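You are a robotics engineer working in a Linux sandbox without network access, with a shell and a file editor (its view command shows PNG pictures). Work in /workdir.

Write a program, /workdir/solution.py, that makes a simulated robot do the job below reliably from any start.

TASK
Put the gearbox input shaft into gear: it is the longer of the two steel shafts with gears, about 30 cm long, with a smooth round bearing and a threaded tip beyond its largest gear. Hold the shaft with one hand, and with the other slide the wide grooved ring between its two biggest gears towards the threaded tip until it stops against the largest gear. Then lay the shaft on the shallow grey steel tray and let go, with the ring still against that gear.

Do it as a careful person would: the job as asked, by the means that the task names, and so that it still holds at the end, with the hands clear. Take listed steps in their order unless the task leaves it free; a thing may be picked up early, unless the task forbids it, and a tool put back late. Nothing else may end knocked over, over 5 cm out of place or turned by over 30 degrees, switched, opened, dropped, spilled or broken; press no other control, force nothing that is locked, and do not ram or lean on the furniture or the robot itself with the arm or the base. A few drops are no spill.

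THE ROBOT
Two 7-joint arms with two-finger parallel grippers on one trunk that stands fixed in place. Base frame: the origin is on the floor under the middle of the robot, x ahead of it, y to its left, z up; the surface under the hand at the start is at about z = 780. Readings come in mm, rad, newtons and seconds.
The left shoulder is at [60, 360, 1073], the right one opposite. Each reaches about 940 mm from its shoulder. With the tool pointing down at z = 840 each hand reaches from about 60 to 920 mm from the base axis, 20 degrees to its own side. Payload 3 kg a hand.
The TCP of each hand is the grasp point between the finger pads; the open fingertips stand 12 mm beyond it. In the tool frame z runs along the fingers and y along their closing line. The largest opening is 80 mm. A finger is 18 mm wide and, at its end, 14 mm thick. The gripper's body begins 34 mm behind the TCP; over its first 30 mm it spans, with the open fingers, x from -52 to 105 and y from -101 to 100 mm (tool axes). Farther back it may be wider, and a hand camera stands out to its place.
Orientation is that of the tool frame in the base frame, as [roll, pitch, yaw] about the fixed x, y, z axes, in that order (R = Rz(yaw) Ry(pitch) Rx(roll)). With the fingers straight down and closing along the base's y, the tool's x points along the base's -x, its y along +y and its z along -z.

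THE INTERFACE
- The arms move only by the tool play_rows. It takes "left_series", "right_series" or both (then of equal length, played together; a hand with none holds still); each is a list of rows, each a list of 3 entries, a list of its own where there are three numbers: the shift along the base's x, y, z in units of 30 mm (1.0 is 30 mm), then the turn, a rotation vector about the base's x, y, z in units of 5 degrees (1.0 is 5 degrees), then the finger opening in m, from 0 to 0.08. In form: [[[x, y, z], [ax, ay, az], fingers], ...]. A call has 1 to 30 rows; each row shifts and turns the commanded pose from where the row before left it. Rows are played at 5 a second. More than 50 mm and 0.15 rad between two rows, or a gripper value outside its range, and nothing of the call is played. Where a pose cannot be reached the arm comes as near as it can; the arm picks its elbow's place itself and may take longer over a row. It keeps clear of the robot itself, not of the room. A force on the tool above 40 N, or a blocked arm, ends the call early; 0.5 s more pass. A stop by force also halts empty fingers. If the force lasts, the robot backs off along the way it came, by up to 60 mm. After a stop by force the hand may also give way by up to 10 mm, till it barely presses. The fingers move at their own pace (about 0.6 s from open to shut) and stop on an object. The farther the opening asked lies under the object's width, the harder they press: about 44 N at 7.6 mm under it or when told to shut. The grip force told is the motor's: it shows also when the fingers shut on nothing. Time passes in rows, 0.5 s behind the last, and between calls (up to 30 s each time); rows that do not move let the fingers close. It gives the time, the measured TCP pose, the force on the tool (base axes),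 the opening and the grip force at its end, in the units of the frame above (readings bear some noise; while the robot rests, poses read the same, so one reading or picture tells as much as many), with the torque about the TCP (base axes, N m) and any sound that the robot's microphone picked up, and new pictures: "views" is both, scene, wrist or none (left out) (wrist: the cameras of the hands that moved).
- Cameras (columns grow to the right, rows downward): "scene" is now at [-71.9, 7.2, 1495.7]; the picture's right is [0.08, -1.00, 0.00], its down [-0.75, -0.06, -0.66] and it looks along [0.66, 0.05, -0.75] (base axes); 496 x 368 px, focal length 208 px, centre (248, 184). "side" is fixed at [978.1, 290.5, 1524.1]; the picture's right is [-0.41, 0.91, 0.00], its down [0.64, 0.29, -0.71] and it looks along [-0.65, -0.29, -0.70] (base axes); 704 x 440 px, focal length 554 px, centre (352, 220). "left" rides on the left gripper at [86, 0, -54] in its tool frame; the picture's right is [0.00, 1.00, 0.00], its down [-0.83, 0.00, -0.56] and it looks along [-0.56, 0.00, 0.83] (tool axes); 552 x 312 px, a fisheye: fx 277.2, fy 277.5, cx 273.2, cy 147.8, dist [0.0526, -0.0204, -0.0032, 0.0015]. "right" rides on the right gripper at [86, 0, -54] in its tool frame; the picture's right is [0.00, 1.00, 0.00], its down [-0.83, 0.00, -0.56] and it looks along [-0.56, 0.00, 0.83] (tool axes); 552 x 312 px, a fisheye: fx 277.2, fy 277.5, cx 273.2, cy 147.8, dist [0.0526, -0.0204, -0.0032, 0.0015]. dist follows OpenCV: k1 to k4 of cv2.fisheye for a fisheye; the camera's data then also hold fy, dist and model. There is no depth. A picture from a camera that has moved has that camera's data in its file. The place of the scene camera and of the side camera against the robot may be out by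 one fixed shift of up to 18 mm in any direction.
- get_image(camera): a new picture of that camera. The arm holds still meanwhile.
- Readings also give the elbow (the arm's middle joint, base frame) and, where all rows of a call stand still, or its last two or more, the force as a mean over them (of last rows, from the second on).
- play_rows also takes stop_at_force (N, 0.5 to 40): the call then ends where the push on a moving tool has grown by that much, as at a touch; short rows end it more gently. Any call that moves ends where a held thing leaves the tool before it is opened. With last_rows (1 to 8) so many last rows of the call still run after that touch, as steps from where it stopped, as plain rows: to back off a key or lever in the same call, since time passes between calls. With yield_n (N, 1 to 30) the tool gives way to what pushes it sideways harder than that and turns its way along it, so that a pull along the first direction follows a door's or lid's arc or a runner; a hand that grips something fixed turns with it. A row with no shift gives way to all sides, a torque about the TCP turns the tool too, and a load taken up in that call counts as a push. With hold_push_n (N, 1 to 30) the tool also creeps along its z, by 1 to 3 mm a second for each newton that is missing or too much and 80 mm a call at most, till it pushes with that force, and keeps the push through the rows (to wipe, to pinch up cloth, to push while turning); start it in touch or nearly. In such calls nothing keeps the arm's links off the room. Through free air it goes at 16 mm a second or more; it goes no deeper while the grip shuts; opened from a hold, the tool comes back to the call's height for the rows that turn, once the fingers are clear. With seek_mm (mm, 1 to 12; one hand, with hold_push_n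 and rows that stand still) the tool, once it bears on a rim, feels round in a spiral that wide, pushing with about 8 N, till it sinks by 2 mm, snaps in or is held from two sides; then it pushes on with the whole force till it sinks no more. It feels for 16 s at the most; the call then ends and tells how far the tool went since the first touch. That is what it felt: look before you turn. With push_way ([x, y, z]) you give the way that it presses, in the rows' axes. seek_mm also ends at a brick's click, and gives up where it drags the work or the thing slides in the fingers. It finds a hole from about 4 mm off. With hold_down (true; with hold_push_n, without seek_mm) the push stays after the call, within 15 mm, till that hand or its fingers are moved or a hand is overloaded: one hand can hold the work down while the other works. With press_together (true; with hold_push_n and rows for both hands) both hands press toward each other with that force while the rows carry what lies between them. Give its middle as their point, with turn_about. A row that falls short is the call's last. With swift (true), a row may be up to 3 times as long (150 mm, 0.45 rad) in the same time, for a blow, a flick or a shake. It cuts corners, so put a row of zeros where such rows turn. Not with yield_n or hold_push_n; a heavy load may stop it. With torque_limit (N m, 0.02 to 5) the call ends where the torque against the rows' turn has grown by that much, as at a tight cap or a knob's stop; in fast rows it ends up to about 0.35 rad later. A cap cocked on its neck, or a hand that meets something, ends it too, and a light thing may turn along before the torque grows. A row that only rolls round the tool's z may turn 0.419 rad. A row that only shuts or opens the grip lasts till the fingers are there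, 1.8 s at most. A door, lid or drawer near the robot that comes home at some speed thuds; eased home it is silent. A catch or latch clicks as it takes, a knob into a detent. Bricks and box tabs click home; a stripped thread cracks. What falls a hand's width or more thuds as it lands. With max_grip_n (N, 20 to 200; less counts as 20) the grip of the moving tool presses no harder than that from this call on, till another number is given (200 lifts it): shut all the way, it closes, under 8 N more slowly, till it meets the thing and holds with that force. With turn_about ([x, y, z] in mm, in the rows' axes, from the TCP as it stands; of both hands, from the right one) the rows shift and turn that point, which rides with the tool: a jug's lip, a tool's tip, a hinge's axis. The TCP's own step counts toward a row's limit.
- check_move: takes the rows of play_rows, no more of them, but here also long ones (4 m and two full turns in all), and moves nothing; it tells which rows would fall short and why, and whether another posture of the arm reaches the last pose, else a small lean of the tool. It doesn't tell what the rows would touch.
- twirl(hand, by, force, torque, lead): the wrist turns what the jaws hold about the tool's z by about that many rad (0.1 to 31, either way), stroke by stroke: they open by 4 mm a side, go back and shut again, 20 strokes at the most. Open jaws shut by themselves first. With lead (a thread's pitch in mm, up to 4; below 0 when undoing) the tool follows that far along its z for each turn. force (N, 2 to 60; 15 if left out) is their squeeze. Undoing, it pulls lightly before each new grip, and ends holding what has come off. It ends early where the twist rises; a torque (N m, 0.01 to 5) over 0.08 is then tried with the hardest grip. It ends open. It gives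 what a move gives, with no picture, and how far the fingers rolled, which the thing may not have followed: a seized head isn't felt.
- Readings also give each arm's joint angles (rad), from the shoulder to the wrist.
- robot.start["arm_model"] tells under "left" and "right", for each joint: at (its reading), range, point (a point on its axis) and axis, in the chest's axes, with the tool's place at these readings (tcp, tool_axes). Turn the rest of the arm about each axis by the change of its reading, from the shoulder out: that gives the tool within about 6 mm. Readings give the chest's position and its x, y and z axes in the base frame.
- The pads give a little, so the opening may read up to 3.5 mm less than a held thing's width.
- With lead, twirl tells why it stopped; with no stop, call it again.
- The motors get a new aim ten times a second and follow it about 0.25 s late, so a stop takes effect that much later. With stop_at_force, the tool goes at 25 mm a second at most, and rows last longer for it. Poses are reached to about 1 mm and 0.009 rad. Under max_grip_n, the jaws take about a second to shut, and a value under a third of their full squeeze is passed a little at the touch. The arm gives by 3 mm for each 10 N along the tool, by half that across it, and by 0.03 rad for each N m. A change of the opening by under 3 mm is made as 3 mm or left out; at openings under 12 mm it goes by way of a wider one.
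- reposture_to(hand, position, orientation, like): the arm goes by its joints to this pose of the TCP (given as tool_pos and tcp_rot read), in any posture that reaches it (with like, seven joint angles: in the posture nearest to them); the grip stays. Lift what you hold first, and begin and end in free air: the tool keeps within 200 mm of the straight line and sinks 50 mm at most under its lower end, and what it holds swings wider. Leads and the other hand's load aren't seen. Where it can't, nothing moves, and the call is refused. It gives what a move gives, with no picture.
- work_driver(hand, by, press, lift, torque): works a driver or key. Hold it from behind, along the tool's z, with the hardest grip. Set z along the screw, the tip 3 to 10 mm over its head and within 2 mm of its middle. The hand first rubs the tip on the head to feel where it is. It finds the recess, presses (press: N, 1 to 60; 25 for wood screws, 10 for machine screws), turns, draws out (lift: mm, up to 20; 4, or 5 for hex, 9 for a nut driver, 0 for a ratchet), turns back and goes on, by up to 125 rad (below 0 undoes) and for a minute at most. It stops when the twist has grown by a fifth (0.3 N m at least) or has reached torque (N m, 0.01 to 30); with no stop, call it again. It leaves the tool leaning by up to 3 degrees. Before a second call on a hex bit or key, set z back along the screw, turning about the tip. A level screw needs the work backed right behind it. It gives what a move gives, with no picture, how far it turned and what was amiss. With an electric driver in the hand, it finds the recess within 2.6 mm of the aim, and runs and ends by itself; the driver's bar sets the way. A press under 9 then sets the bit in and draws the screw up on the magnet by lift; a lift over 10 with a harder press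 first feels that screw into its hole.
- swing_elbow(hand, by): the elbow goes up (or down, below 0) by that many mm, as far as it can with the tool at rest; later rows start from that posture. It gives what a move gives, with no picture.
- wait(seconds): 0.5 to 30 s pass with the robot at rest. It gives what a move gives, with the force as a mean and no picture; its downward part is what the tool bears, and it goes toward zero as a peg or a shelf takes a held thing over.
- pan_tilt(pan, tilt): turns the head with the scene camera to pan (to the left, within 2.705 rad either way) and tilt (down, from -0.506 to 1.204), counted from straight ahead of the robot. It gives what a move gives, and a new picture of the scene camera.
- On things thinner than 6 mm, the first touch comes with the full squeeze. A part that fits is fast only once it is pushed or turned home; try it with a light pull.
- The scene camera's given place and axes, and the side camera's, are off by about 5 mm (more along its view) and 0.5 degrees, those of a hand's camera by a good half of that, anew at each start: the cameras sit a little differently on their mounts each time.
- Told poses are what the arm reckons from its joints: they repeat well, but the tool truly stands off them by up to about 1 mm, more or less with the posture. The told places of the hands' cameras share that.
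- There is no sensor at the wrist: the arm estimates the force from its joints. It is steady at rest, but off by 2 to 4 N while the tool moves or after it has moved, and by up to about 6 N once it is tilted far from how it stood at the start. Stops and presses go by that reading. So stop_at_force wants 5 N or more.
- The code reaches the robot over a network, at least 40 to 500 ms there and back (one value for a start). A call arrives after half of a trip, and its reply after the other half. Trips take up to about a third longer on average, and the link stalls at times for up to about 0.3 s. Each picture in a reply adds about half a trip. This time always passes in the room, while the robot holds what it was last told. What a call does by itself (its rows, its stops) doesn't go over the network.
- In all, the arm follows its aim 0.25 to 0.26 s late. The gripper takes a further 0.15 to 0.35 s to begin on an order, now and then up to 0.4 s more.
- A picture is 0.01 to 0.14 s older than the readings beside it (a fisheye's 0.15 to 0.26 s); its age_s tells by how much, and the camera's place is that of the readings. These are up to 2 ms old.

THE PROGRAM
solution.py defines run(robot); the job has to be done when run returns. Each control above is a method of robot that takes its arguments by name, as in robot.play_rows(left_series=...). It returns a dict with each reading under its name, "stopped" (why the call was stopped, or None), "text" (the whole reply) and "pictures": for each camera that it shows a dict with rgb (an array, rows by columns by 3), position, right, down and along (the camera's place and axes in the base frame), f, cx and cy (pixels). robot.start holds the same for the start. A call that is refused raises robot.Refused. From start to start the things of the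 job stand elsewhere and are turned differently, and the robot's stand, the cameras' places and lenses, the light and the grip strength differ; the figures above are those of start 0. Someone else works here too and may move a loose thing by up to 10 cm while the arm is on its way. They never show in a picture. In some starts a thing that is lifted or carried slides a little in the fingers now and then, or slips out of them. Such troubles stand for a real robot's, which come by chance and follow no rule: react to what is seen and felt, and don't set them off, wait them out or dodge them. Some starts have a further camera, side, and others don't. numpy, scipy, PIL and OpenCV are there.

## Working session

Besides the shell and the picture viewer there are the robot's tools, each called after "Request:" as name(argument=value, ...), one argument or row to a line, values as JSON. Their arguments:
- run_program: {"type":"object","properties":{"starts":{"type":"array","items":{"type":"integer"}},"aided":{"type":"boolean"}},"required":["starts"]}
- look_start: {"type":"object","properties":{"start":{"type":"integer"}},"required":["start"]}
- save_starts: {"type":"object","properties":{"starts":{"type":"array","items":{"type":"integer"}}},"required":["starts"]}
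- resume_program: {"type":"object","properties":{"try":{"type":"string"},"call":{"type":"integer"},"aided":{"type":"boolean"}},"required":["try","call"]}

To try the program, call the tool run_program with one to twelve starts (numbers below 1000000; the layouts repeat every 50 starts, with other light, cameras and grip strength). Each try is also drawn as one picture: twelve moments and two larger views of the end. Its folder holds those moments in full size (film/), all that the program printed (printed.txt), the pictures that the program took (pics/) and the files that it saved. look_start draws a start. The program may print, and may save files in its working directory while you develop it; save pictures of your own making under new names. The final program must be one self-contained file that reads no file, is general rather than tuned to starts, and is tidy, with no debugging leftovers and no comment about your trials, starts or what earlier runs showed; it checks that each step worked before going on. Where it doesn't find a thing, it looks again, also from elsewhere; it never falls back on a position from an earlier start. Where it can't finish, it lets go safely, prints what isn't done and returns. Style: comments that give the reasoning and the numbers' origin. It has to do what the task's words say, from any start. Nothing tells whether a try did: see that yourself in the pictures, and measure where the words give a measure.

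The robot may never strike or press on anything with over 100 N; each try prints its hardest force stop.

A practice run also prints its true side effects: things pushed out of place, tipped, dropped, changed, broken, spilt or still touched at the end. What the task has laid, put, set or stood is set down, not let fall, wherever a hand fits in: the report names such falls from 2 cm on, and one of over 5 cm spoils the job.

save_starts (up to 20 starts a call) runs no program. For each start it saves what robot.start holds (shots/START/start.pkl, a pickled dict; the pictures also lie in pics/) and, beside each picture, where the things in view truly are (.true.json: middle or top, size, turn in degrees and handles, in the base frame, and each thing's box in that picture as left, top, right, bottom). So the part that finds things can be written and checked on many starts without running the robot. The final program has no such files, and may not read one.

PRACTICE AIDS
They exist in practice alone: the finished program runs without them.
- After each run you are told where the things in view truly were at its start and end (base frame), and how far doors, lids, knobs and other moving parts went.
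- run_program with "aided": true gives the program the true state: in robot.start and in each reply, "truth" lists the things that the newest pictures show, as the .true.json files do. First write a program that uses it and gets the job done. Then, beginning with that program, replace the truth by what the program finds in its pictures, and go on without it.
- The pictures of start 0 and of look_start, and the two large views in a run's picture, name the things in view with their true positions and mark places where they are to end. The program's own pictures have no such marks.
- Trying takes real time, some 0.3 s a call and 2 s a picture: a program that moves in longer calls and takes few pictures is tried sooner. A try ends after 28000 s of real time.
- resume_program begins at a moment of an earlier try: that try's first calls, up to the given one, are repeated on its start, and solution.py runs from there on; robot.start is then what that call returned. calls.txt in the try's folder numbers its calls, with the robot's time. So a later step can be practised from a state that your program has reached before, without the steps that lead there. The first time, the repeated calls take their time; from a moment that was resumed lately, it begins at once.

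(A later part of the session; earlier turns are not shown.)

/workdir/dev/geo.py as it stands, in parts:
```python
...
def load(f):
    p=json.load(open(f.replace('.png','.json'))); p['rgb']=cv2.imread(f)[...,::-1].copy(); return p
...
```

```bash
cd /workdir; cat > dev/p_head.py <<'E'
"""Put the gearbox input shaft into gear and lay it on the steel tray.

The program works in rounds. Each round looks at the shaft and does the step that is still missing:
  1. The left hand holds the shaft by the journal at its threaded end. The right hand straddles the
     third gear with half-open fingers, like a shift fork, and pushes the ring against the largest gear.
  2. Both hands take the shaft by its ends and lay it lengthwise on the tray. It weighs about 20 N,
     which is all that the pads of one weak grip hold by friction, so one hand does not carry it.
A step that goes wrong sets the shaft down and lets go; the next round starts from what is then seen.

Lengths are in mm, angles in degrees and forces in N. Places along the shaft are counted from the
middle of the ring in neutral, towards the threaded tip.
"""
from typing import NamedTuple

import cv2
import numpy as np
from scipy import ndimage, optimize
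from scipy.spatial.transform import Rotation

LEFT, RIGHT = "left", "right"
HANDS = (LEFT, RIGHT)
UP = np.array([0.0, 0.0, 1.0])
BENCH = 780.0

# The shaft as a row of cylinders (from, to, radius), measured in close pictures and with the jaws.
SHAFT_PARTS = [
    (-203, -190, 6.0),    # pilot
    (-190, -140, 10.0),   # clutch spline and journal
    (-140, -124, 24.0),   # front bearing
    (-124, -97, 14.0),    # journal
    (-97, -81, 23.5),     # first gear
    (-81, -49, 14.5),     # reverse gear
    (-49, -34, 28.5),     # second gear
    (-31, -10, 32.5),     # third gear with its brass ring
    (-10, 10, 39.5),      # the grooved ring, in neutral
    (15.5, 33, 38.5),     # fourth gear, the largest
    (34.5, 50.5, 30.0),   # ball bearing
    (50.5, 58, 18.0),     # collar
    (58, 99, 12.5),       # journal and spline
    (99, 113, 9.0),       # thread
]
RING_RADIUS = 39.5
RING_TRAVEL = 5.0         # from neutral to the largest gear
SHAFT_MIDDLE = -45.0      # half way between its ends
# On a flat top the shaft rests on the ring's back edge and on the front bearing, tip up.
REST_HEIGHT, REST_TILT = 40.0, 7.0

TRAY_HALF = np.array([100.0, 75.0])
TRAY_CORNER = 14.0        # radius of the rim's corners
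TRAY_RIM, TRAY_FLOOR = BENCH + 28.0, BENCH + 3.0


class Setback(Exception):
    """A step did not work; it is worth letting go, looking again and starting over."""


def unit(vector):
    return vector / np.linalg.norm(vector)


def wrap(angle, period=360.0):
    return (angle + period / 2) % period - period / 2


def heading(vector):
    return np.degrees(np.arctan2(vector[1], vector[0]))


def direction(yaw, tilt=0.0):
    yaw, tilt = np.radians([yaw, tilt])
    return np.array([np.cos(yaw) * np.cos(tilt), np.sin(yaw) * np.cos(tilt), np.sin(tilt)])


def turned(axis, angle):
    return Rotation.from_euler(axis, angle, degrees=True).as_matrix()


class Shaft(NamedTuple):
    centre: np.ndarray    # the middle of the ring in neutral
    yaw: float            # the way that the threaded tip points
    tilt: float           # tip up

    @property
    def axis(self):
        return direction(self.yaw, self.tilt)

    @property
    def up(self):
        return direction(self.yaw, self.tilt + 90)

    def at(self, along):
        return self.centre + self.axis * along

    def distance(self, other):
        """How far the end that differs most lies from the other's."""
        return max(np.linalg.norm(self.at(end) - other.at(end)) for end in (-180, 90))


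class Tray(NamedTuple):
    centre: np.ndarray    # at the height of the rim
    yaw: float            # of the long sides

    def margin(self, point):
        """How far inside the rim a point lies, seen from above."""
        local = turned("z", -self.yaw) @ (point - self.centre)
        return np.min(TRAY_HALF - np.abs(local[:2]))


E
cat > dev/p_motion.py <<'E'
# ---------------------------------------------------------------------------------------------
# Moving
# ---------------------------------------------------------------------------------------------
DOWN = np.diag([-1.0, 1.0, -1.0])     # fingers down, closing along y, camera towards the robot
SHOULDER = {LEFT: np.array([60.0, 360.0, 1073.0]), RIGHT: np.array([60.0, -360.0, 1073.0])}
WRIST_SENSE = {LEFT: 1, RIGHT: -1}    # the last joints of the two arms count opposite ways
WRIST_MIDDLE = -45.0                  # the middle of the last joint's range
CAMERA_AT = np.array([86.0, 0.0, -54.0])
CAMERA_ALONG = np.array([-0.5625, 0.0, 0.827])
WIDE_OPEN = 80.0


def hand_turn(yaw, tilt=0.0):
    """Fingers down; a tilt brings the camera, which looks 34 degrees ahead, nearer to the plumb line."""
    return turned("z", yaw) @ turned("y", tilt) @ DOWN


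def camera_pose(target, distance, rotation):
    return target - rotation @ (CAMERA_AT + CAMERA_ALONG * distance), rotation


def grasp_pose(shaft, along, above, lean, roll, camera_to_tip):
    """Jaws across the shaft. The hand leans towards its camera and rolls round the shaft's axis."""
    x = shaft.axis if camera_to_tip else -shaft.axis
    square = np.column_stack([x, np.cross(-shaft.up, x), -shaft.up]) @ turned("x", roll)
    return shaft.at(along) - square[:, 2] * above, square @ turned("y", -lean)


def shifted(pose, offset):
    return pose[0] + offset, pose[1]


def split_turn(rotation, near):
    """A hand's turn as its yaw (of all full turns, the one nearest to `near`) and its small lean."""
    _, _, z, w = Rotation.from_matrix(rotation @ DOWN).as_quat()
    yaw = near + wrap(2 * np.degrees(np.arctan2(z, w)) - near)
    return yaw, Rotation.from_matrix(turned("z", -yaw) @ rotation @ DOWN).as_rotvec(degrees=True)


class Arms:
    """A path is a list of {hand: (position, rotation)}, one entry a row; it starts from the measured pose."""

    def __init__(self, robot):
        self.robot = robot
        self.reading = robot.start
        self.opening = {hand: WIDE_OPEN for hand in HANDS}

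    def pose(self, hand):
        rotation = Rotation.from_euler("xyz", self.reading[hand + "_tcp_rot"]).as_matrix()
        return np.array(self.reading[hand + "_tool_pos"]), rotation

    def position(self, hand):
        return self.pose(hand)[0]

    def force(self, hand):
        return np.array(self.reading.get(hand + "_mean force", self.reading[hand + "_wrist_force"]))

    def width(self, hand):
        return self.reading[hand + "_gripper_width"]

    def holds(self, hand):
        # The thinnest part of the shaft is 12 mm thick.
        return self.opening[hand] == 0 and self.width(hand) > 9

    def picture(self, hand):
        return self.robot.get_image(camera=hand)["pictures"][hand]

    def line(self, goals, step=40.0, turn=7.0, start=None):
        """A straight path. Each hand turns the way round that keeps its last joint in range."""
        legs = {}
        for hand, (end, end_rotation) in goals.items():
            begin, rotation = start[hand] if start else self.pose(hand)
            wrist = WRIST_MIDDLE if start else np.degrees(self.reading[hand + "_joint angles"][6])
            sense = WRIST_SENSE[hand]
            yaw, lean = split_turn(rotation, heading(begin - SHOULDER[hand]) + sense * wrist)
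            end_yaw, end_lean = split_turn(end_rotation, heading(end - SHOULDER[hand]) + sense * WRIST_MIDDLE)
            first = np.r_[begin, yaw, lean]
            legs[hand] = first, np.r_[end, end_yaw, end_lean] - first
        count = int(np.ceil(max(max(np.linalg.norm(change[:3]) / step, np.linalg.norm(change[3:]) / turn, 1)
                                for _, change in legs.values())))

        def pose_of(values):
            lean = Rotation.from_rotvec(values[4:], degrees=True).as_matrix()
            return values[:3], turned("z", values[3]) @ lean @ DOWN

        return [{hand: pose_of(first + change * (row + 1) / count) for hand, (first, change) in legs.items()}
                for row in range(count)]

    def series(self, path):
        series = {}
        for hand in path[0]:
            poses = [self.pose(hand)] + [entry[hand] for entry in path]
            series[hand + "_series"] = [
                [((new[0] - old[0]) / 30).tolist(),
                 (Rotation.from_matrix(new[1] @ old[1].T).as_rotvec(degrees=True) / 5).tolist(),
                 self.opening[hand] / 1000]
                for old, new in zip(poses, poses[1:])]
        return series

    def can_follow(self, path):
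        stride = int(np.ceil(len(path) / 30))
        return "fall short" not in self.robot.check_move(**self.series(path[::-stride][::-1]))["text"]

    def can_reach(self, *goals):
        """Whether the hands get through these goals, one after the other."""
        path = []
        for goal in goals:
            path += self.line(goal, step=60, turn=20, start=path[-1] if path else None)
        return self.can_follow(path)

    def follow(self, path, rest=2, **options):
        """Plays a path and some rows of rest; tells whether it ran to its end."""
        series = self.series(path + path[-1:] * rest)
        for first in range(0, len(path) + rest, 30):
            rows = {name: rows[first:first + 30] for name, rows in series.items()}
            self.reading = self.robot.play_rows(**rows, **options)
            if self.reading["stopped"] or "out of reach" in self.reading["text"]:
                return False
        return True

    def check_arrival(self, goals, tolerance):
        # The arms also stop short without a word where they come near each other.
        for hand, (position, rotation) in goals.items():
            off = Rotation.from_matrix(self.pose(hand)[1] @ rotation.T).magnitude()
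            if np.linalg.norm(self.position(hand) - position) > tolerance or off > 0.1:
                raise Setback(f"the {hand} hand did not get to its place")

    def move(self, goals):
        """Through free air."""
        self.follow(self.line(goals))
        self.check_arrival(goals, 12)

    def approach(self, goals):
        """The last stretch to the work: slowly, ending at a touch, and then taking out the servo's lag."""
        if not self.follow(self.line(goals, step=5, turn=2), stop_at_force=12):
            raise Setback("a hand met something on its way down")
        self.check_arrival(goals, 6)
        if any(np.linalg.norm(self.position(hand) - goals[hand][0]) > 1 for hand in goals):
            self.follow(self.line(goals))

    def shift(self, offsets, step=3.0, **options):
        goals = {hand: shifted(self.pose(hand), offset) for hand, offset in offsets.items()}
        return self.follow(self.line(goals, step=step), **options)

    def set_fingers(self, openings):
        self.opening.update(openings)
        # The fingers take up to 0.75 s to begin and 0.6 s to travel.
        self.follow([{hand: self.pose(hand) for hand in openings}], rest=5)


E
cat > dev/p_job.py <<'E'
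# ---------------------------------------------------------------------------------------------
# The job
# ---------------------------------------------------------------------------------------------
# Where the jaws take the shaft, and the widths that they then read (the pads give by up to 3.5 mm).
TIP_GRIP, TIP_WIDTH = 79.0, (20, 30)        # journal and spline, just clear of the collar
TAIL_GRIP, TAIL_WIDTH = -174.0, (14, 23)    # clutch spline
FORK_START, GEAR_WIDTH = -30.0, (52, 69)    # third gear, 11 mm short of the ring
FORK_OPENING = 71.0       # passes the third gear (66 mm) and catches the ring (79 mm)
FORK_ABOVE = 9.0          # the palm meets the ring when the TCP is 6 mm above the axis
# (lean, roll) of the holding and of the pushing hand. The hands work only 90 mm apart, so they lean
# away from each other; a roll brings each nearer to its own shoulder.
SHIFT_POSTURES = [((30, 0), (10, 0)), ((30, 15), (10, 10)), ((35, 25), (0, 15)), ((20, 25), (20, 0))]
# The same for the two carrying hands. The lean at the tip keeps the hand's body off the large gears.
CARRY_POSTURES = [((18, 0), (0, 0)), ((18, 15), (0, 0)), ((25, 25), (-10, 0))]
# Heights of the axis in the air. They are kept small, since a slipping shaft falls that far.
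LOW_CARRY = BENCH + RING_RADIUS + 12
HIGH_CARRY = TRAY_RIM + RING_RADIUS + 10
FREE_HEIGHT = BENCH + 170     # a TCP this high passes over the shaft and the tools near it

PARK = {LEFT: (np.array([430.0, 430.0, 1100.0]), hand_turn(-45)),
        RIGHT: (np.array([430.0, -470.0, 1100.0]), hand_turn(60))}
# Places of the right hand for looking over the bench; the left hand takes their mirror images.
SURVEYS = [(480.0, -250.0, 1150.0), (600.0, -200.0, 1100.0), (480.0, -500.0, 1150.0), (380.0, -230.0, 1200.0)]
ROUNDS = 14


class Job:
    def __init__(self, robot):
        self.arms = Arms(robot)
        self.shaft = None         # where they were last seen; only used to aim the next look
        self.tray = None
        self.in_gear = False
        self.laid = False

    # ----- looking

    def survey(self, wanted):
        """Looks over the bench from one place after the other till the wanted thing shows."""
        for x, y, z in SURVEYS:
            self.arms.move({LEFT: (np.array([x, -y, z]), hand_turn(0, 20)),
                            RIGHT: (np.array([x, y, z]), hand_turn(0, 20))})
            pictures = [self.arms.picture(hand) for hand in HANDS]
            found = wanted(pictures)
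            if found:
                return found
        return None

    def look_at(self, target, yaw, distance):
        """A picture from the nearer hand, with its long side along that yaw."""
        near = LEFT if target[1] > 40 else RIGHT
        for hand in (near, *(set(HANDS) - {near})):
            self.arms.move({other: PARK[other] for other in HANDS if other != hand})
            easy = heading(target - SHOULDER[hand]) + WRIST_SENSE[hand] * WRIST_MIDDLE
            for hand_yaw in sorted((yaw - 90, yaw + 90), key=lambda angle: abs(wrap(angle - easy))):
                for tilt in (20, 0):
                    goal = {hand: camera_pose(target, distance, hand_turn(hand_yaw, tilt))}
                    if self.arms.can_reach(goal):
                        self.arms.move(goal)
                        return self.arms.picture(hand)
        raise Setback("no hand reaches a place to look from")

    def find_shaft(self):
        """The shaft and the travel of its ring, from a close picture that has it in the middle."""
        for _ in range(4):
            aim = self.shaft or self.survey(search_shaft)
            if aim is None:
                break
            picture = self.look_at(aim.at(-20), aim.yaw, 225)
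            self.shaft = search_shaft([picture])
            if self.shaft and self.shaft.distance(aim) < 35:
                return self.shaft, ring_travel(picture, self.shaft)
        self.shaft = None
        raise Setback("the shaft was not found")

    def find_tray(self):
        self.tray = self.survey(search_tray)
        if self.tray is None:
            raise Setback("the tray was not found")
        return self.tray

    def hover(self, shaft, poses_for):
        """Brings both hands over their grasps and looks once more, for the shaft may have been moved."""
        def over(poses):
            return {hand: shifted(pose, UP * 75) for hand, pose in poses.items()}

        for hand in HANDS:
            self.arms.opening[hand] = WIDE_OPEN
        goals = over(poses_for(shaft))
        self.arms.move({hand: shifted(pose, UP * 50) for hand, pose in goals.items()})
        self.arms.move(goals)
        seen = refit_shaft([self.arms.picture(hand) for hand in HANDS], shaft)
        if seen is None:
            raise Setback("the shaft is no longer where it was seen")
        self.shaft = seen
        self.arms.move({hand: shifted(pose, -UP * 15) for hand, pose in over(poses_for(seen)).items()})
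        return seen

    def grip(self, widths):
        self.arms.set_fingers({hand: 0 for hand in widths})
        for hand, (least, most) in widths.items():
            if not least <= self.arms.width(hand) <= most:
                raise Setback(f"the {hand} hand closed to {self.arms.width(hand):.0f} mm, not on its place")

    def choose_posture(self, postures, goals_for):
        """The first posture in which the arms get down to the work and through it."""
        self.arms.move(PARK)
        for posture in postures:
            goals = goals_for(posture)
            if self.arms.can_reach({hand: shifted(pose, UP * 125) for hand, pose in goals[0].items()}, *goals):
                return posture
        return None

    # ----- sliding the ring

    def shift_ring(self, shaft):
        arms = self.arms

        def poses(shaft, posture, fork_at=FORK_START):
            return {LEFT: grasp_pose(shaft, TIP_GRIP, 0, *posture[0], camera_to_tip=True),
                    RIGHT: grasp_pose(shaft, fork_at, FORK_ABOVE, *posture[1], camera_to_tip=False)}

        # The fork ends at -16; the rest is room for the give of both arms.
        posture = self.choose_posture(SHIFT_POSTURES, lambda p: [poses(shaft, p), poses(shaft, p, 0)])
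        if posture is None:
            raise Setback("the two hands do not reach the shaft")
        shaft = self.hover(shaft, lambda shaft: poses(shaft, posture))

        arms.approach({LEFT: poses(shaft, posture)[LEFT]})
        self.grip({LEFT: TIP_WIDTH})
        # Raising this end takes the ring off the bench; the arm gives by half of it under the load.
        arms.shift({LEFT: UP * 6})

        # Closing once on the gear centres the fork and proves that it is on the right part.
        arms.approach({RIGHT: shifted(poses(shaft, posture)[RIGHT], UP * 2)})
        self.grip({RIGHT: GEAR_WIDTH})
        arms.set_fingers({RIGHT: FORK_OPENING})
        self.push_ring(shaft.axis)
        self.let_go()

    def push_ring(self, axis):
        """The detent gives at about 14 N, with a click; beyond it the ring stands against the gear."""
        arms = self.arms
        idle = arms.force(RIGHT)
        pushed, clicked, force = 0.0, False, 0.0
        while pushed < 42 and force < (18 if clicked else 30) and arms.holds(LEFT):
            ran = arms.shift({RIGHT: axis * 3}, step=1.5, rest=3)
            pushed += 3
            clicked |= "click" in arms.reading["text"]
            force = (idle - arms.force(RIGHT)) @ axis
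            if not ran:
                break
        # The two arms in a row give about 0.45 mm for each newton.
        arms.shift({RIGHT: -axis * (4 + 0.45 * max(force, 0))})
        if force < 12 and not clicked:
            raise Setback("the fingers did not bear on the ring")

    # ----- carrying

    def held_shaft(self):
        """The shaft as the two hands hold it, taken as level."""
        tip, tail = self.arms.position(LEFT), self.arms.position(RIGHT)
        yaw = heading(tip - tail)
        return Shaft(tip - direction(yaw) * TIP_GRIP, yaw, 0.0)

    def carry_path(self, stations, tray):
        """Both hands as one body through stations (centre, yaw, added lean of the tail hand).

        The shaft stays low till it nears the tray. Each grip is a hinge, so the hands may keep their
        own lean while the shaft comes level.
        """
        here = self.held_shaft()
        poses = {hand: self.arms.pose(hand) for hand in HANDS}
        states = [np.r_[here.centre[:2], 0.0, 0.0]]
        for centre, yaw, lean in stations:
            begin = states[-1]
            change = np.r_[centre[:2], begin[2] + wrap(yaw - here.yaw - begin[2]), lean] - begin
            count = int(np.ceil(max(np.linalg.norm(change[:2]) / 12, np.abs(change[2:]).max() / 2.5, 1)))
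            states += [begin + change * (row + 1) / count for row in range(count)]

        def nears_tray(state):
            shaft = Shaft(np.r_[state[:2], 0], here.yaw + state[2], 0.0)
            return max(tray.margin(shaft.at(along)) for along in range(-190, 120, 30)) > -90

        path, heights, high = [], {hand: poses[hand][0][2] for hand in HANDS}, False
        for state in states:
            high |= nears_tray(state)
            height = HIGH_CARRY if high else LOW_CARRY
            turn = turned("z", state[2])
            while True:
                entry = {}
                for hand, (position, rotation) in poses.items():
                    heights[hand] += np.clip(height - GRIP_DEPTH - heights[hand], -4, 4)
                    place = state[:2] + (turn @ (position - here.centre))[:2]
                    lean = turned("y", -state[3] if hand == RIGHT else 0)
                    entry[hand] = np.r_[place, heights[hand]], turn @ rotation @ lean
                path.append(entry)
                if all(abs(height - GRIP_DEPTH - z) < 0.1 for z in heights.values()):
                    break
        return path

    def plan_carry(self, tray):
        """A path to over the tray that both arms can follow, down to the tray's floor."""
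        here = self.held_shaft()
        # The right arm reaches farthest when its end of the shaft points at its shoulder.
        easiest = heading(tray.centre - SHOULDER[RIGHT])
        options = []
        for across, cost in ((0, 0), (37, 25), (-37, 25), (90, 70)):
            yaw = easiest + wrap(tray.yaw + across - easiest, 180)
            # With the tip turned less than to the left the hands sweep over the tools behind the tray;
            # turned past straight ahead the arms cross.
            if -5 <= yaw <= 105:
                options.append((cost + 0.3 * abs(yaw - easiest), yaw, across))
        for _, yaw, across in sorted(options):
            # The rim is to come under the journal behind the first gear: that leaves the shaft level,
            # with the ring on the floor. Across the tray, the reverse gear takes that place.
            ahead = {0: 12, 37: 0, -37: 0, 90: 0}[across]
            goal = tray.centre + direction(yaw) * ahead
            stations = []
            if wrap(here.yaw - 90) > 25:
                # Turn first, and get away from the bench's edge.
                inward = np.array([90, np.clip(0.3 * (goal[1] - here.centre[1]), 0, 110), 0])
                stations.append((here.centre + inward, 90, 0))
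            lean_now = np.degrees(np.arcsin(self.arms.pose(RIGHT)[1][:, 2] @ here.axis))
            for lean in (15, 27):
                path = self.carry_path(stations + [(goal, yaw, lean - lean_now)], tray)
                down = {hand: shifted(pose, -UP * 40) for hand, pose in path[-1].items()}
                if self.arms.can_follow(path + [down]):
                    return path
        raise Setback("the two hands do not reach the tray")

    def check_hold(self, widths):
        for hand in HANDS:
            if self.arms.width(hand) < widths[hand] - 4:
                raise Setback(f"the shaft slipped from the {hand} hand")

    def carry_to_tray(self, shaft, tray):
        arms = self.arms

        def poses(shaft, posture):
            return {LEFT: grasp_pose(shaft, TIP_GRIP, -GRIP_DEPTH, *posture[0], camera_to_tip=True),
                    RIGHT: grasp_pose(shaft, TAIL_GRIP, -GRIP_DEPTH, *posture[1], camera_to_tip=False)}

        posture = self.choose_posture(CARRY_POSTURES, lambda p: [poses(shaft, p)])
        if posture is None:
            raise Setback("the two hands do not reach the shaft")
        shaft = self.hover(shaft, lambda shaft: poses(shaft, posture))
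        arms.set_fingers({LEFT: 66, RIGHT: 60})
        arms.approach(poses(shaft, posture))
        self.grip({LEFT: TIP_WIDTH, RIGHT: TAIL_WIDTH})
        widths = {hand: arms.width(hand) for hand in HANDS}

        self.laid = False
        for _ in range(4):
            path = self.plan_carry(tray)
            ran = arms.follow(path)
            self.shaft = self.held_shaft()
            self.check_hold(widths)
            if not ran:
                raise Setback("the carry was stopped")
            arms.check_arrival(path[-1], 12)
            seen = refit_tray([arms.picture(hand) for hand in HANDS], tray)
            if seen is None or tray_distance(seen, tray) < 12:
                break
            self.tray = tray = seen
        arms.shift({hand: -UP * (arms.position(hand)[2] - TRAY_FLOOR - RING_RADIUS - 4) for hand in HANDS},
                   step=4, stop_at_force=12)
        self.check_hold(widths)
        self.let_go()
        self.laid = True

    # ----- letting go

    def set_down(self):
        """Lowers each holding hand in small steps till it bears nothing any more."""
        arms = self.arms
        for _ in range(30):
            # Under the height at which its end rests on the bench, no hand can be bearing anything.
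            loaded = [hand for hand in HANDS if arms.holds(hand) and arms.force(hand)[2] < 0.5
                      and arms.position(hand)[2] > BENCH + 16]
            if not loaded:
                return
            arms.shift({hand: -UP * 2 for hand in loaded}, rest=3)

    def let_go(self):
        arms = self.arms
        self.set_down()
        arms.set_fingers({hand: WIDE_OPEN if arms.opening[hand] else max(arms.width(hand) + 20, 50)
                          if arms.width(hand) < 60 else WIDE_OPEN for hand in HANDS})
        low = [hand for hand in HANDS if arms.position(hand)[2] < FREE_HEIGHT - 10]
        if low:
            arms.shift({hand: UP * 40 for hand in low}, step=8, rest=0)
            arms.shift({hand: UP * max(FREE_HEIGHT - arms.position(hand)[2], 0) for hand in low}, step=25)
        arms.opening.update({hand: WIDE_OPEN for hand in HANDS})

    # ----- the rounds

    def round(self):
        """Looks, and does the next step; tells whether the job is seen to be done."""
        shaft, travel = self.find_shaft()
        self.in_gear = travel > 0.7 * RING_TRAVEL
        if not self.in_gear:
            self.shift_ring(shaft)
            return False
        tray = self.find_tray()
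        if self.laid and min(tray.margin(shaft.centre), tray.margin(shaft.at(SHAFT_MIDDLE))) > 20:
            return True
        self.carry_to_tray(shaft, tray)
        return False


GRIP_DEPTH = 2.0


def run(robot):
    job = Job(robot)
    for _ in range(ROUNDS):
        try:
            if job.round():
                print("Done: the shaft lies on the tray with the ring against the largest gear.")
                return
        except (Setback, robot.Refused) as setback:
            print(f"Starting over: {setback}.")
            job.let_go()
    print("Not done: " + ("laying the shaft on the tray." if job.in_gear else
                          "sliding the ring against the largest gear, and laying the shaft on the tray."))
E
cat > dev/aid.py <<'E'


# ---- development wrapper
import pickle, sys
LOG=[]; TRUTH={}
class Spy:
    def __init__(s,robot):
        s._r=robot; s.start=robot.start; s.Refused=robot.Refused; s.f=open('trace.txt','w'); s.take(robot.start); s.n=0
    def take(s,res):
        t=res.get('truth') or []
        for a in (t['things'] if isinstance(t,dict) else t): TRUTH[a['name']]=a
    def __getattr__(s,name):
        def call(**k):
            f=sys._getframe(1); tags=[]
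            while f and f.f_code.co_name!='run':
                if not f.f_code.co_name.startswith('<'): tags.append(f.f_code.co_name)
                f=f.f_back
            tag='/'.join(tags[::-1][1:])
            res=getattr(s._r,name)(**k); s.n+=1
            if res.get('pictures'): s.take(res); LOG.append((tag,{q:res[q] for q in('pictures','truth') if q in res}))
            ex=[l[:150] for l in res['text'].split('\n') if not l.startswith(('time_s','left_','right_','chest','head pan','left joints','right joints','truth','stops so far','taken'))]
            line=f'{s.n} {tag}'
            if 'time_s' in res:
                line+=f" t{res['time_s']}"
                for h in HANDS:
                    if h+'_series' in k: line+=f" {h[0]}{res[h+'_tool_pos']} F{res[h+'_wrist_force']} w{res[h+'_gripper_width']}/{res[h+'_grasp_force']} j{res[h+'_joint angles'][6]:.1f}"
            if res.get('pictures') and 'synchro sleeve' in TRUTH:
                t=TRUTH['synchro sleeve']; line+=f" T {t['centre']} {t['axis']} {t['now']}"
                t=TRUTH.get('steel parts tray'); line+=f" {t['centre'][:2]} {t['yaw']}" if t else ''
            print(line,*ex,file=s.f,flush=True)
            return res
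        return call
def true_shaft(*a):
    t=TRUTH['synchro sleeve']; ax=unit(np.array(t['axis']))
    return Shaft(np.array(t['centre'])-ax*t['now'],heading(ax),np.degrees(np.arcsin(ax[2])))
def true_tray(*a):
    t=TRUTH['steel parts tray']; return Tray(np.r_[t['centre'][:2],TRAY_RIM],t['yaw'])
_run=run
def run(robot):
    try: _run(Spy(robot))
    finally: pickle.dump(LOG,open('log.pkl','wb'))
E
cat > dev/aid_truth.py <<'E'
search_shaft=refit_shaft=true_shaft
search_tray=refit_tray=true_tray
def ring_travel(*a): return TRUTH['synchro sleeve']['now']
def tray_distance(a,b): return np.linalg.norm(a.centre-b.centre)+abs(wrap(a.yaw-b.yaw,180))
E
cat dev/p_head.py dev/p_motion.py dev/p_job.py dev/aid.py dev/aid_truth.py > solution.py; python3 -c "import solution"
```

```text
(no output)
```

Request:
run_program(
  starts=[3,9],
  aided=true,
)

```text
start 3: the program ran to its end; ended at 152 s after 76 calls; force stops 0; side effects: none; picture: runs/015_start3/film.png
truly, at the start (base frame, mm): input shaft middle [490.0, -153.0, 815.0], turned -90.0 degrees; synchro sleeve middle [446.0, -153.0, 820.0], slid to 0.0 (shut -5.0, open 5.0); steel parts tray middle [575.0, 233.0, 794.0], turned -112.0 degrees; third gear middle [466.0, -153.0, 818.0], turned to 0.2 degrees (shut 0.0, open 360.0); fourth gear middle [424.0, -152.0, 823.0], turned to 0.5 degrees (shut 0.0, open 360.0); ball bearing middle [404.0, -152.0, 826.0], turned -90.0 degrees; spacer collar middle [392.0, -151.0, 827.0], turned -90.0 degrees; flange bolt middle [853.0, 134.0, 786.0], turned 5.0 degrees; wire brush middle [685.0, 540.0, 800.0], turned -86.0 degrees; flange bolt middle [891.0, 167.0, 786.0], turned -30.0 degrees; long shift fork middle [871.0, 376.0, 807.0],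 turned -4.0 degrees; flange bolt middle [887.0, 109.0, 786.0], turned 70.0 degrees; flange bolt middle [919.0, 144.0, 786.0], turned 20.0 degrees; soft-faced mallet middle [807.0, -49.0, 795.0], turned -131.0 degrees
truly, at the end (base frame, mm): input shaft middle [562.0, 205.0, 822.0], turned 159.0 degrees; synchro sleeve middle [579.0, 251.0, 823.0], slid to 5.0 (shut -5.0, open 5.0); steel parts tray middle [575.0, 233.0, 794.0], turned -112.0 degrees; third gear middle [570.0, 228.0, 822.0], turned to -1.1 degrees (shut 0.0, open 360.0); fourth gear middle [586.0, 267.0, 823.0], turned to 2.2 degrees (shut 0.0, open 360.0); ball bearing middle [593.0, 286.0, 823.0], turned 159.0 degrees; spacer collar middle [597.0, 297.0, 823.0], turned 159.0 degrees
truly, parts that move: synchro sleeve slides from -5 (shut) to 5 (open) mm: 0 at the start, 0 to 5 on the way, 5 at the end; third gear turns from 0 (shut) to 360 (open) degrees: 0.2 at the start, -1.1 to 0.3 on the way, -1.1 at the end; fourth gear turns from 0 (shut) to 360 (open) degrees: 0.5 at the start, 0.5 to 3 on the way, 2.2 at the end
Done: the shaft lies on the tray with the ring against the largest gear.

start 9: the program ran to its end; ended at 143 s after 81 calls; force stops 0; side effects: none; picture: runs/015_start9/film.png
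truly, at the start (base frame, mm): input shaft middle [590.0, -203.0, 815.0], turned -90.0 degrees; synchro sleeve middle [546.0, -202.0, 820.0], slid to 0.0 (shut -5.0, open 5.0); steel parts tray middle [735.0, 189.0, 794.0], turned -107.0 degrees; spacer collar middle [492.0, -201.0, 827.0], turned -90.0 degrees; ball bearing middle [504.0, -202.0, 826.0], turned -90.0 degrees; fourth gear middle [524.0, -202.0, 823.0], turned to 0.5 degrees (shut 0.0, open 360.0); third gear middle [566.0, -203.0, 818.0], turned to 0.2 degrees (shut 0.0, open 360.0)
truly, at the end (base frame, mm): input shaft middle [724.0, 158.0, 822.0], turned 163.0 degrees; synchro sleeve middle [738.0, 205.0, 823.0], slid to 5.0 (shut -5.0, open 5.0); steel parts tray middle [736.0, 191.0, 794.0], turned -107.0 degrees; third gear middle [731.0, 181.0, 822.0], turned to 0.1 degrees (shut 0.0, open 360.0); fourth gear middle [743.0, 221.0, 823.0], turned to 2.1 degrees (shut 0.0, open 360.0); ball bearing middle [749.0, 240.0, 823.0], turned 163.0 degrees; spacer collar middle [752.0, 252.0, 823.0], turned 163.0 degrees
truly, parts that move: synchro sleeve slides from -5 (shut) to 5 (open) mm: 0 at the start, 0 to 5 on the way, 5 at the end; fourth gear turns from 0 (shut) to 360 (open) degrees: 0.5 at the start, 0.3 to 2.3 on the way, 2.1 at the end; third gear turns from 0 (shut) to 360 (open) degrees: 0.2 at the start, -0.1 to 0.2 on the way, 0.1 at the end
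Done: the shaft lies on the tray with the ring against the largest gear.
```

```bash
cd /workdir; cut -c1-215 runs/015_start3/trace.txt | sed 's/shift_ring/SR/; s/carry_to_tray/CT/; s/\/follow//' 
```

```text
1 find_shaft/survey/move t1.9 l[480.2, 250.5, 1150.0] F[-0.6, -1.3, -0.5] w80.0/0.1 j0.2 r[480.2, -249.9, 1150.0] F[1.0, 2.4, 0.3] w80.0/0.1 j0.2
2 find_shaft/survey/picture T [446.0, -153.0, 820.0] [-0.99, 0.02, 0.12] 0.0 [575.0, 233.0] -112.0
3 find_shaft/survey/picture T [446.0, -153.0, 820.0] [-0.99, 0.02, 0.12] 0.0 [575.0, 233.0] -112.0
4 find_shaft/look_at/move t5.3 l[429.9, 428.7, 1100.0] F[-1.8, -1.8, 0.0] w80.0/0.0 j-0.8
5 find_shaft/look_at/can_reach/can_follow every row is in reach
6 find_shaft/look_at/move t9.3 r[465.7, -146.0, 954.5] F[0.6, 0.8, 1.6] w80.0/0.1 j-0.8
7 find_shaft/look_at/picture T [446.0, -153.0, 820.0] [-0.99, 0.02, 0.12] 0.0 [575.0, 233.0] -112.0
8 SR/choose_posture/move t12.6 l[429.5, 430.6, 1100.7] F[-1.0, -1.9, -0.2] w80.0/0.0 j-0.8 r[429.4, -470.3, 1100.9] F[0.4, 2.3, -0.1] w80.0/0.1 j-1.2
9 SR/choose_posture/can_reach/can_follow every row is in reach
10 SR/hover/move t17.7 l[368.1, -151.4, 954.5] F[-0.3, -1.1, -0.1] w80.0/0.1 j1.7 r[476.5, -153.3, 949.5] F[0.1, 1.9, 0.2] w80.0/0.1 j-2.8
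11 SR/hover/move t19.3 l[367.9, -150.9, 904.7] F[-1.0, -0.1, 0.8] w80.0/0.2 j1.8 r[476.8, -153.8, 899.8] F[0.1, 1.7, 1.7] w80.0/0.0 j-2.8
12 SR/hover/picture T [446.0, -153.0, 820.0] [-0.99, 0.02, 0.12] 0.0 [575.0, 233.0] -112.0
13 SR/hover/picture T [446.0, -153.0, 820.0] [-0.99, 0.02, 0.12] 0.0 [575.0, 233.0] -112.0
14 SR/hover/move t21.3 l[367.7, -151.4, 889.7] F[-1.3, 0.6, 0.9] w80.0/0.0 j1.8 r[477.1, -153.6, 885.9] F[0.1, 2.5, 1.1] w80.0/0.1 j-2.9
15 SR/approach t25.1 l[367.4, -151.5, 829.6] F[-2.2, 0.1, -2.2] w80.0/0.1 j2.0
16 SR/grip/set_fingers t27.6 l[367.4, -151.4, 829.5] F[-2.4, 0.4, -1.9] w26.6/22.1 j2.0
17 SR/shift t29.1 l[367.9, -151.1, 832.4] F[-2.8, -0.7, -13.8] w26.6/22.2 j2.0
18 SR/approach t32.7 r[477.1, -153.1, 827.0] F[0.5, 2.1, 0.6] w80.0/0.1 j-2.9
19 SR/grip/set_fingers t35.0 r[477.2, -152.9, 827.1] F[0.0, 2.8, 1.0] w63.6/22.0 j-2.9
20 SR/set_fingers t37.1 r[477.3, -152.9, 827.0] F[0.6, 2.5, 0.5] w70.6/0.1 j-2.9
21 SR/push_ring/shift t38.9 r[474.4, -153.4, 827.7] F[1.3, 2.6, 0.5] w70.6/0.0 j-2.9
22 SR/push_ring/shift t40.6 r[471.7, -153.1, 827.6] F[0.8, 2.6, 0.8] w70.6/0.0 j-2.9
23 SR/push_ring/shift t42.3 r[468.6, -152.9, 828.2] F[1.7, 2.1, 0.5] w70.6/0.1 j-2.9
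24 SR/push_ring/shift t44.4 r[467.0, -153.6, 829.3] F[6.5, 3.3, -0.4] w70.6/0.1 j-3.0
25 SR/push_ring/shift t46.5 r[465.7, -153.4, 829.4] F[8.9, 3.3, -0.8] w70.6/0.0 j-3.0
26 SR/push_ring/shift t48.2 r[463.8, -153.4, 830.4] F[13.8, 3.0, -1.6] w70.6/0.1 j-3.0
27 SR/push_ring/shift t50.3 r[459.7, -153.3, 830.3] F[9.9, 3.7, -1.3] w70.6/0.1 j-3.1 heard: click
28 SR/push_ring/shift t52.4 r[458.2, -153.6, 831.6] F[15.0, 2.4, -2.3] w70.6/0.1 j-3.1
29 SR/push_ring/shift t54.1 r[456.6, -153.8, 832.1] F[18.5, 2.5, -3.7] w70.6/0.0 j-3.1
30 SR/push_ring/shift t56.3 r[463.1, -153.2, 829.2] F[1.6, 3.3, -0.3] w70.6/0.1 j-3.1
31 SR/let_go/set_down/shift t57.8 l[367.4, -151.8, 832.0] F[-6.4, 0.9, -8.7] w26.2/22.1 j2.0
32 SR/let_go/set_down/shift t59.4 l[366.8, -152.0, 829.8] F[-5.4, 1.3, -6.2] w26.2/21.7 j2.0
33 SR/let_go/set_down/shift t60.9 l[366.9, -152.2, 829.8] F[-6.6, 2.5, -2.3] w26.2/22.6 j2.0
34 SR/let_go/set_down/shift t62.4 l[366.9, -152.1, 829.8] F[-6.2, 1.6, 1.7] w26.2/22.1 j2.0
35 SR/let_go/set_fingers t65.2 l[366.9, -152.2, 829.7] F[-2.0, 0.7, 0.2] w50.2/0.1 j2.0 r[463.0, -153.1, 829.2] F[1.4, 3.3, -0.2] w79.6/0.0 j-3.1
36 SR/let_go/shift t66.9 l[368.0, -151.4, 867.4] F[-2.2, 1.0, -1.6] w50.2/0.1 j1.9 r[462.1, -153.6, 869.2] F[2.3, 2.1, 0.0] w79.6/0.1 j-3.1
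37 SR/let_go/shift t68.8 l[367.1, -151.3, 950.1] F[-2.0, 1.8, -2.4] w50.2/0.0 j1.7 r[463.0, -153.9, 949.8] F[2.2, 2.1, -1.6] w79.6/0.1 j-2.8
38 find_shaft/look_at/move t73.2 l[429.6, 429.1, 1100.4] F[0.3, -2.6, -1.9] w80.0/0.0 j-0.8
39 find_shaft/look_at/can_reach/can_follow every row is in reach
40 find_shaft/look_at/move t77.4 r[465.9, -146.0, 955.7] F[1.0, 1.6, -0.6] w79.6/0.1 j-0.8
41 find_shaft/look_at/picture T [440.0, -156.0, 820.0] [-0.99, 0.02, 0.12] 5.0 [575.0, 233.0] -112.0
42 find_tray/survey/move t81.5 l[480.4, 250.0, 1150.0] F[-0.6, -0.3, -0.9] w80.0/0.1 j0.2 r[479.7, -250.1, 1149.1] F[0.3, 4.3, 0.1] w79.6/0.1 j0.4
43 find_tray/survey/picture T [440.0, -156.0, 820.0] [-0.99, 0.02, 0.12] 5.0 [575.0, 233.0] -112.0
44 find_tray/survey/picture T [440.0, -156.0, 820.0] [-0.99, 0.02, 0.12] 5.0 [575.0, 233.0] -112.0
45 CT/choose_posture/move t85.3 l[430.7, 429.9, 1099.8] F[-1.3, -0.3, -1.6] w80.0/0.0 j-0.8 r[430.1, -470.4, 1100.1] F[1.3, 2.9, -1.3] w79.6/0.0 j-0.7
46 CT/choose_posture/can_reach/can_follow every row is in reach
47 CT/hover/move t90.3 l[365.6, -155.3, 951.9] F[-0.1, 0.1, -0.1] w80.0/0.0 j1.4 r[617.1, -158.4, 921.4] F[-0.3, 1.5, -1.1] w79.6/0.0 j-2.2
48 CT/hover/move t91.8 l[366.4, -154.1, 902.6] F[-3.2, 1.4, -1.3] w80.0/0.1 j1.5 r[617.4, -160.2, 872.1] F[0.7, 1.5, -1.2] w79.6/0.1 j-2.1
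49 CT/hover/picture T [440.0, -156.0, 820.0] [-0.99, 0.02, 0.12] 5.0 [575.0, 233.0] -112.0
50 CT/hover/picture T [440.0, -156.0, 820.0] [-0.99, 0.02, 0.12] 5.0 [575.0, 233.0] -112.0
51 CT/hover/move t93.9 l[366.2, -154.4, 886.5] F[-2.3, -0.4, -0.6] w80.0/0.0 j1.5 r[617.0, -159.2, 856.9] F[1.1, 2.4, -0.7] w79.6/0.1 j-2.1
52 CT/set_fingers t96.2 l[366.1, -154.4, 886.6] F[-2.1, -0.4, -0.5] w66.0/0.0 j1.5 r[617.0, -159.3, 856.6] F[0.7, 2.1, -0.6] w59.5/0.0 j-2.1
53 CT/approach t100.0 l[366.9, -154.9, 827.0] F[-1.8, -1.1, 2.4] w66.0/0.0 j1.6 r[617.2, -159.6, 796.7] F[-0.5, 2.1, 0.8] w59.5/0.1 j-2.1
54 CT/grip/set_fingers t102.5 l[366.9, -154.9, 827.1] F[0.8, -1.2, 2.5] w26.6/21.6 j1.6 r[617.2, -159.3, 796.7] F[-1.0, 1.2, 0.9] w18.0/21.9 j-2.1
55 CT/plan_carry/can_follow every row is in reach
56 CT t109.5 l[450.4, -28.7, 826.1] F[-3.3, 2.8, -12.3] w26.2/22.5 j0.4 r[602.3, -229.2, 829.5] F[3.3, -0.2, -8.8] w18.1/21.9 j-1.3
57 CT t116.3 l[562.3, 137.6, 855.7] F[-1.0, 0.7, -10.4] w26.2/22.4 j-0.9 r[527.9, -111.9, 854.9] F[0.1, -1.4, -7.7] w18.1/21.6 j-0.3
58 CT t120.7 l[608.6, 317.9, 855.5] F[-0.7, -2.3, -11.4] w26.2/22.6 j-1.5 r[515.3, 84.3, 854.9] F[-1.0, -0.1, -8.9] w18.1/21.7 j0.3
59 CT/picture T [581.0, 250.0, 856.0] [0.37, 0.93, -0.01] 5.0 [575.0, 233.0] -112.0
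60 CT/picture T [581.0, 250.0, 856.0] [0.37, 0.93, -0.01] 5.0 [575.0, 233.0] -112.0
61 CT/shift t124.1 l[608.9, 318.4, 826.8] F[-1.5, -0.8, -11.7] w26.2/22.0 j-1.4 r[515.0, 84.8, 827.2] F[1.3, 1.4, -6.0] w18.1/22.1 j0.3
62 CT/let_go/set_down/shift t125.7 l[609.1, 318.5, 824.3] F[-0.7, 0.8, -11.6] w26.2/22.1 j-1.4 r[515.4, 84.9, 825.0] F[0.6, 0.2, -6.2] w18.1/22.2 j0.3
63 CT/let_go/set_down/shift t127.2 l[609.2, 318.5, 823.1] F[-0.3, 1.0, -11.6] w26.2/21.8 j-1.4 r[515.7, 84.9, 823.5] F[0.9, 0.5, -6.5] w18.1/21.6 j0.3
64 CT/let_go/set_down/shift t128.7 l[609.3, 318.2, 822.6] F[0.0, 1.1, -7.1] w26.2/22.7 j-1.4 r[515.5, 84.7, 822.1] F[0.6, 1.0, -3.6] w18.1/22.2 j0.3
65 CT/let_go/set_down/shift t130.3 l[609.3, 318.2, 822.7] F[-1.2, 0.3, -1.3] w26.2/21.8 j-1.4 r[515.3, 84.8, 821.8] F[0.1, 1.4, 0.0] w18.1/22.5 j0.3
66 CT/let_go/set_down/shift t131.8 l[609.3, 318.1, 822.9] F[-2.7, 0.7, 6.0] w26.2/22.0 j-1.4 r[515.1, 84.9, 820.7] F[0.2, 1.1, 3.5] w18.1/21.7 j0.3
67 CT/let_go/set_fingers t135.4 l[608.6, 318.3, 823.2] F[-0.4, 0.4, -2.0] w50.2/0.1 j-1.4 r[515.1, 84.8, 820.6] F[0.7, 1.7, -0.1] w50.1/0.1 j0.3
68 CT/let_go/shift t137.1 l[608.4, 318.3, 856.2] F[-1.0, -2.3, -1.5] w50.2/0.1 j-1.5 r[515.2, 84.4, 856.9] F[0.4, 1.8, -2.0] w50.1/0.0 j0.3
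69 CT/let_go/shift t139.1 l[608.6, 317.8, 950.3] F[-2.4, -0.7, -1.1] w50.2/0.1 j-1.5 r[515.0, 85.0, 950.3] F[0.1, 2.1, -1.5] w50.1/0.0 j0.2
70 find_shaft/look_at/move t143.2 r[429.7, -470.1, 1100.8] F[0.4, 2.9, -1.6] w80.0/0.0 j-0.5
71 find_shaft/look_at/can_reach/can_follow every row is in reach
72 find_shaft/look_at/move t147.4 l[579.1, 223.7, 993.3] F[-0.8, 1.6, 0.2] w80.0/0.0 j0.1
73 find_shaft/look_at/picture T [579.0, 251.0, 823.0] [0.36, 0.93, 0.01] 5.0 [575.0, 233.0] -112.0
74 find_tray/survey/move t150.7 l[480.2, 249.4, 1150.5] F[-1.5, -1.3, -2.7] w80.0/0.0 j0.0 r[480.4, -249.2, 1150.1] F[0.8, 2.1, 0.5] w80.0/0.1 j0.6
75 find_tray/survey/picture T [579.0, 251.0, 823.0] [0.36, 0.93, 0.01] 5.0 [575.0, 233.0] -112.0
76 find_tray/survey/picture T [579.0, 251.0, 823.0] [0.36, 0.93, 0.01] 5.0 [575.0, 233.0] -112.0
```

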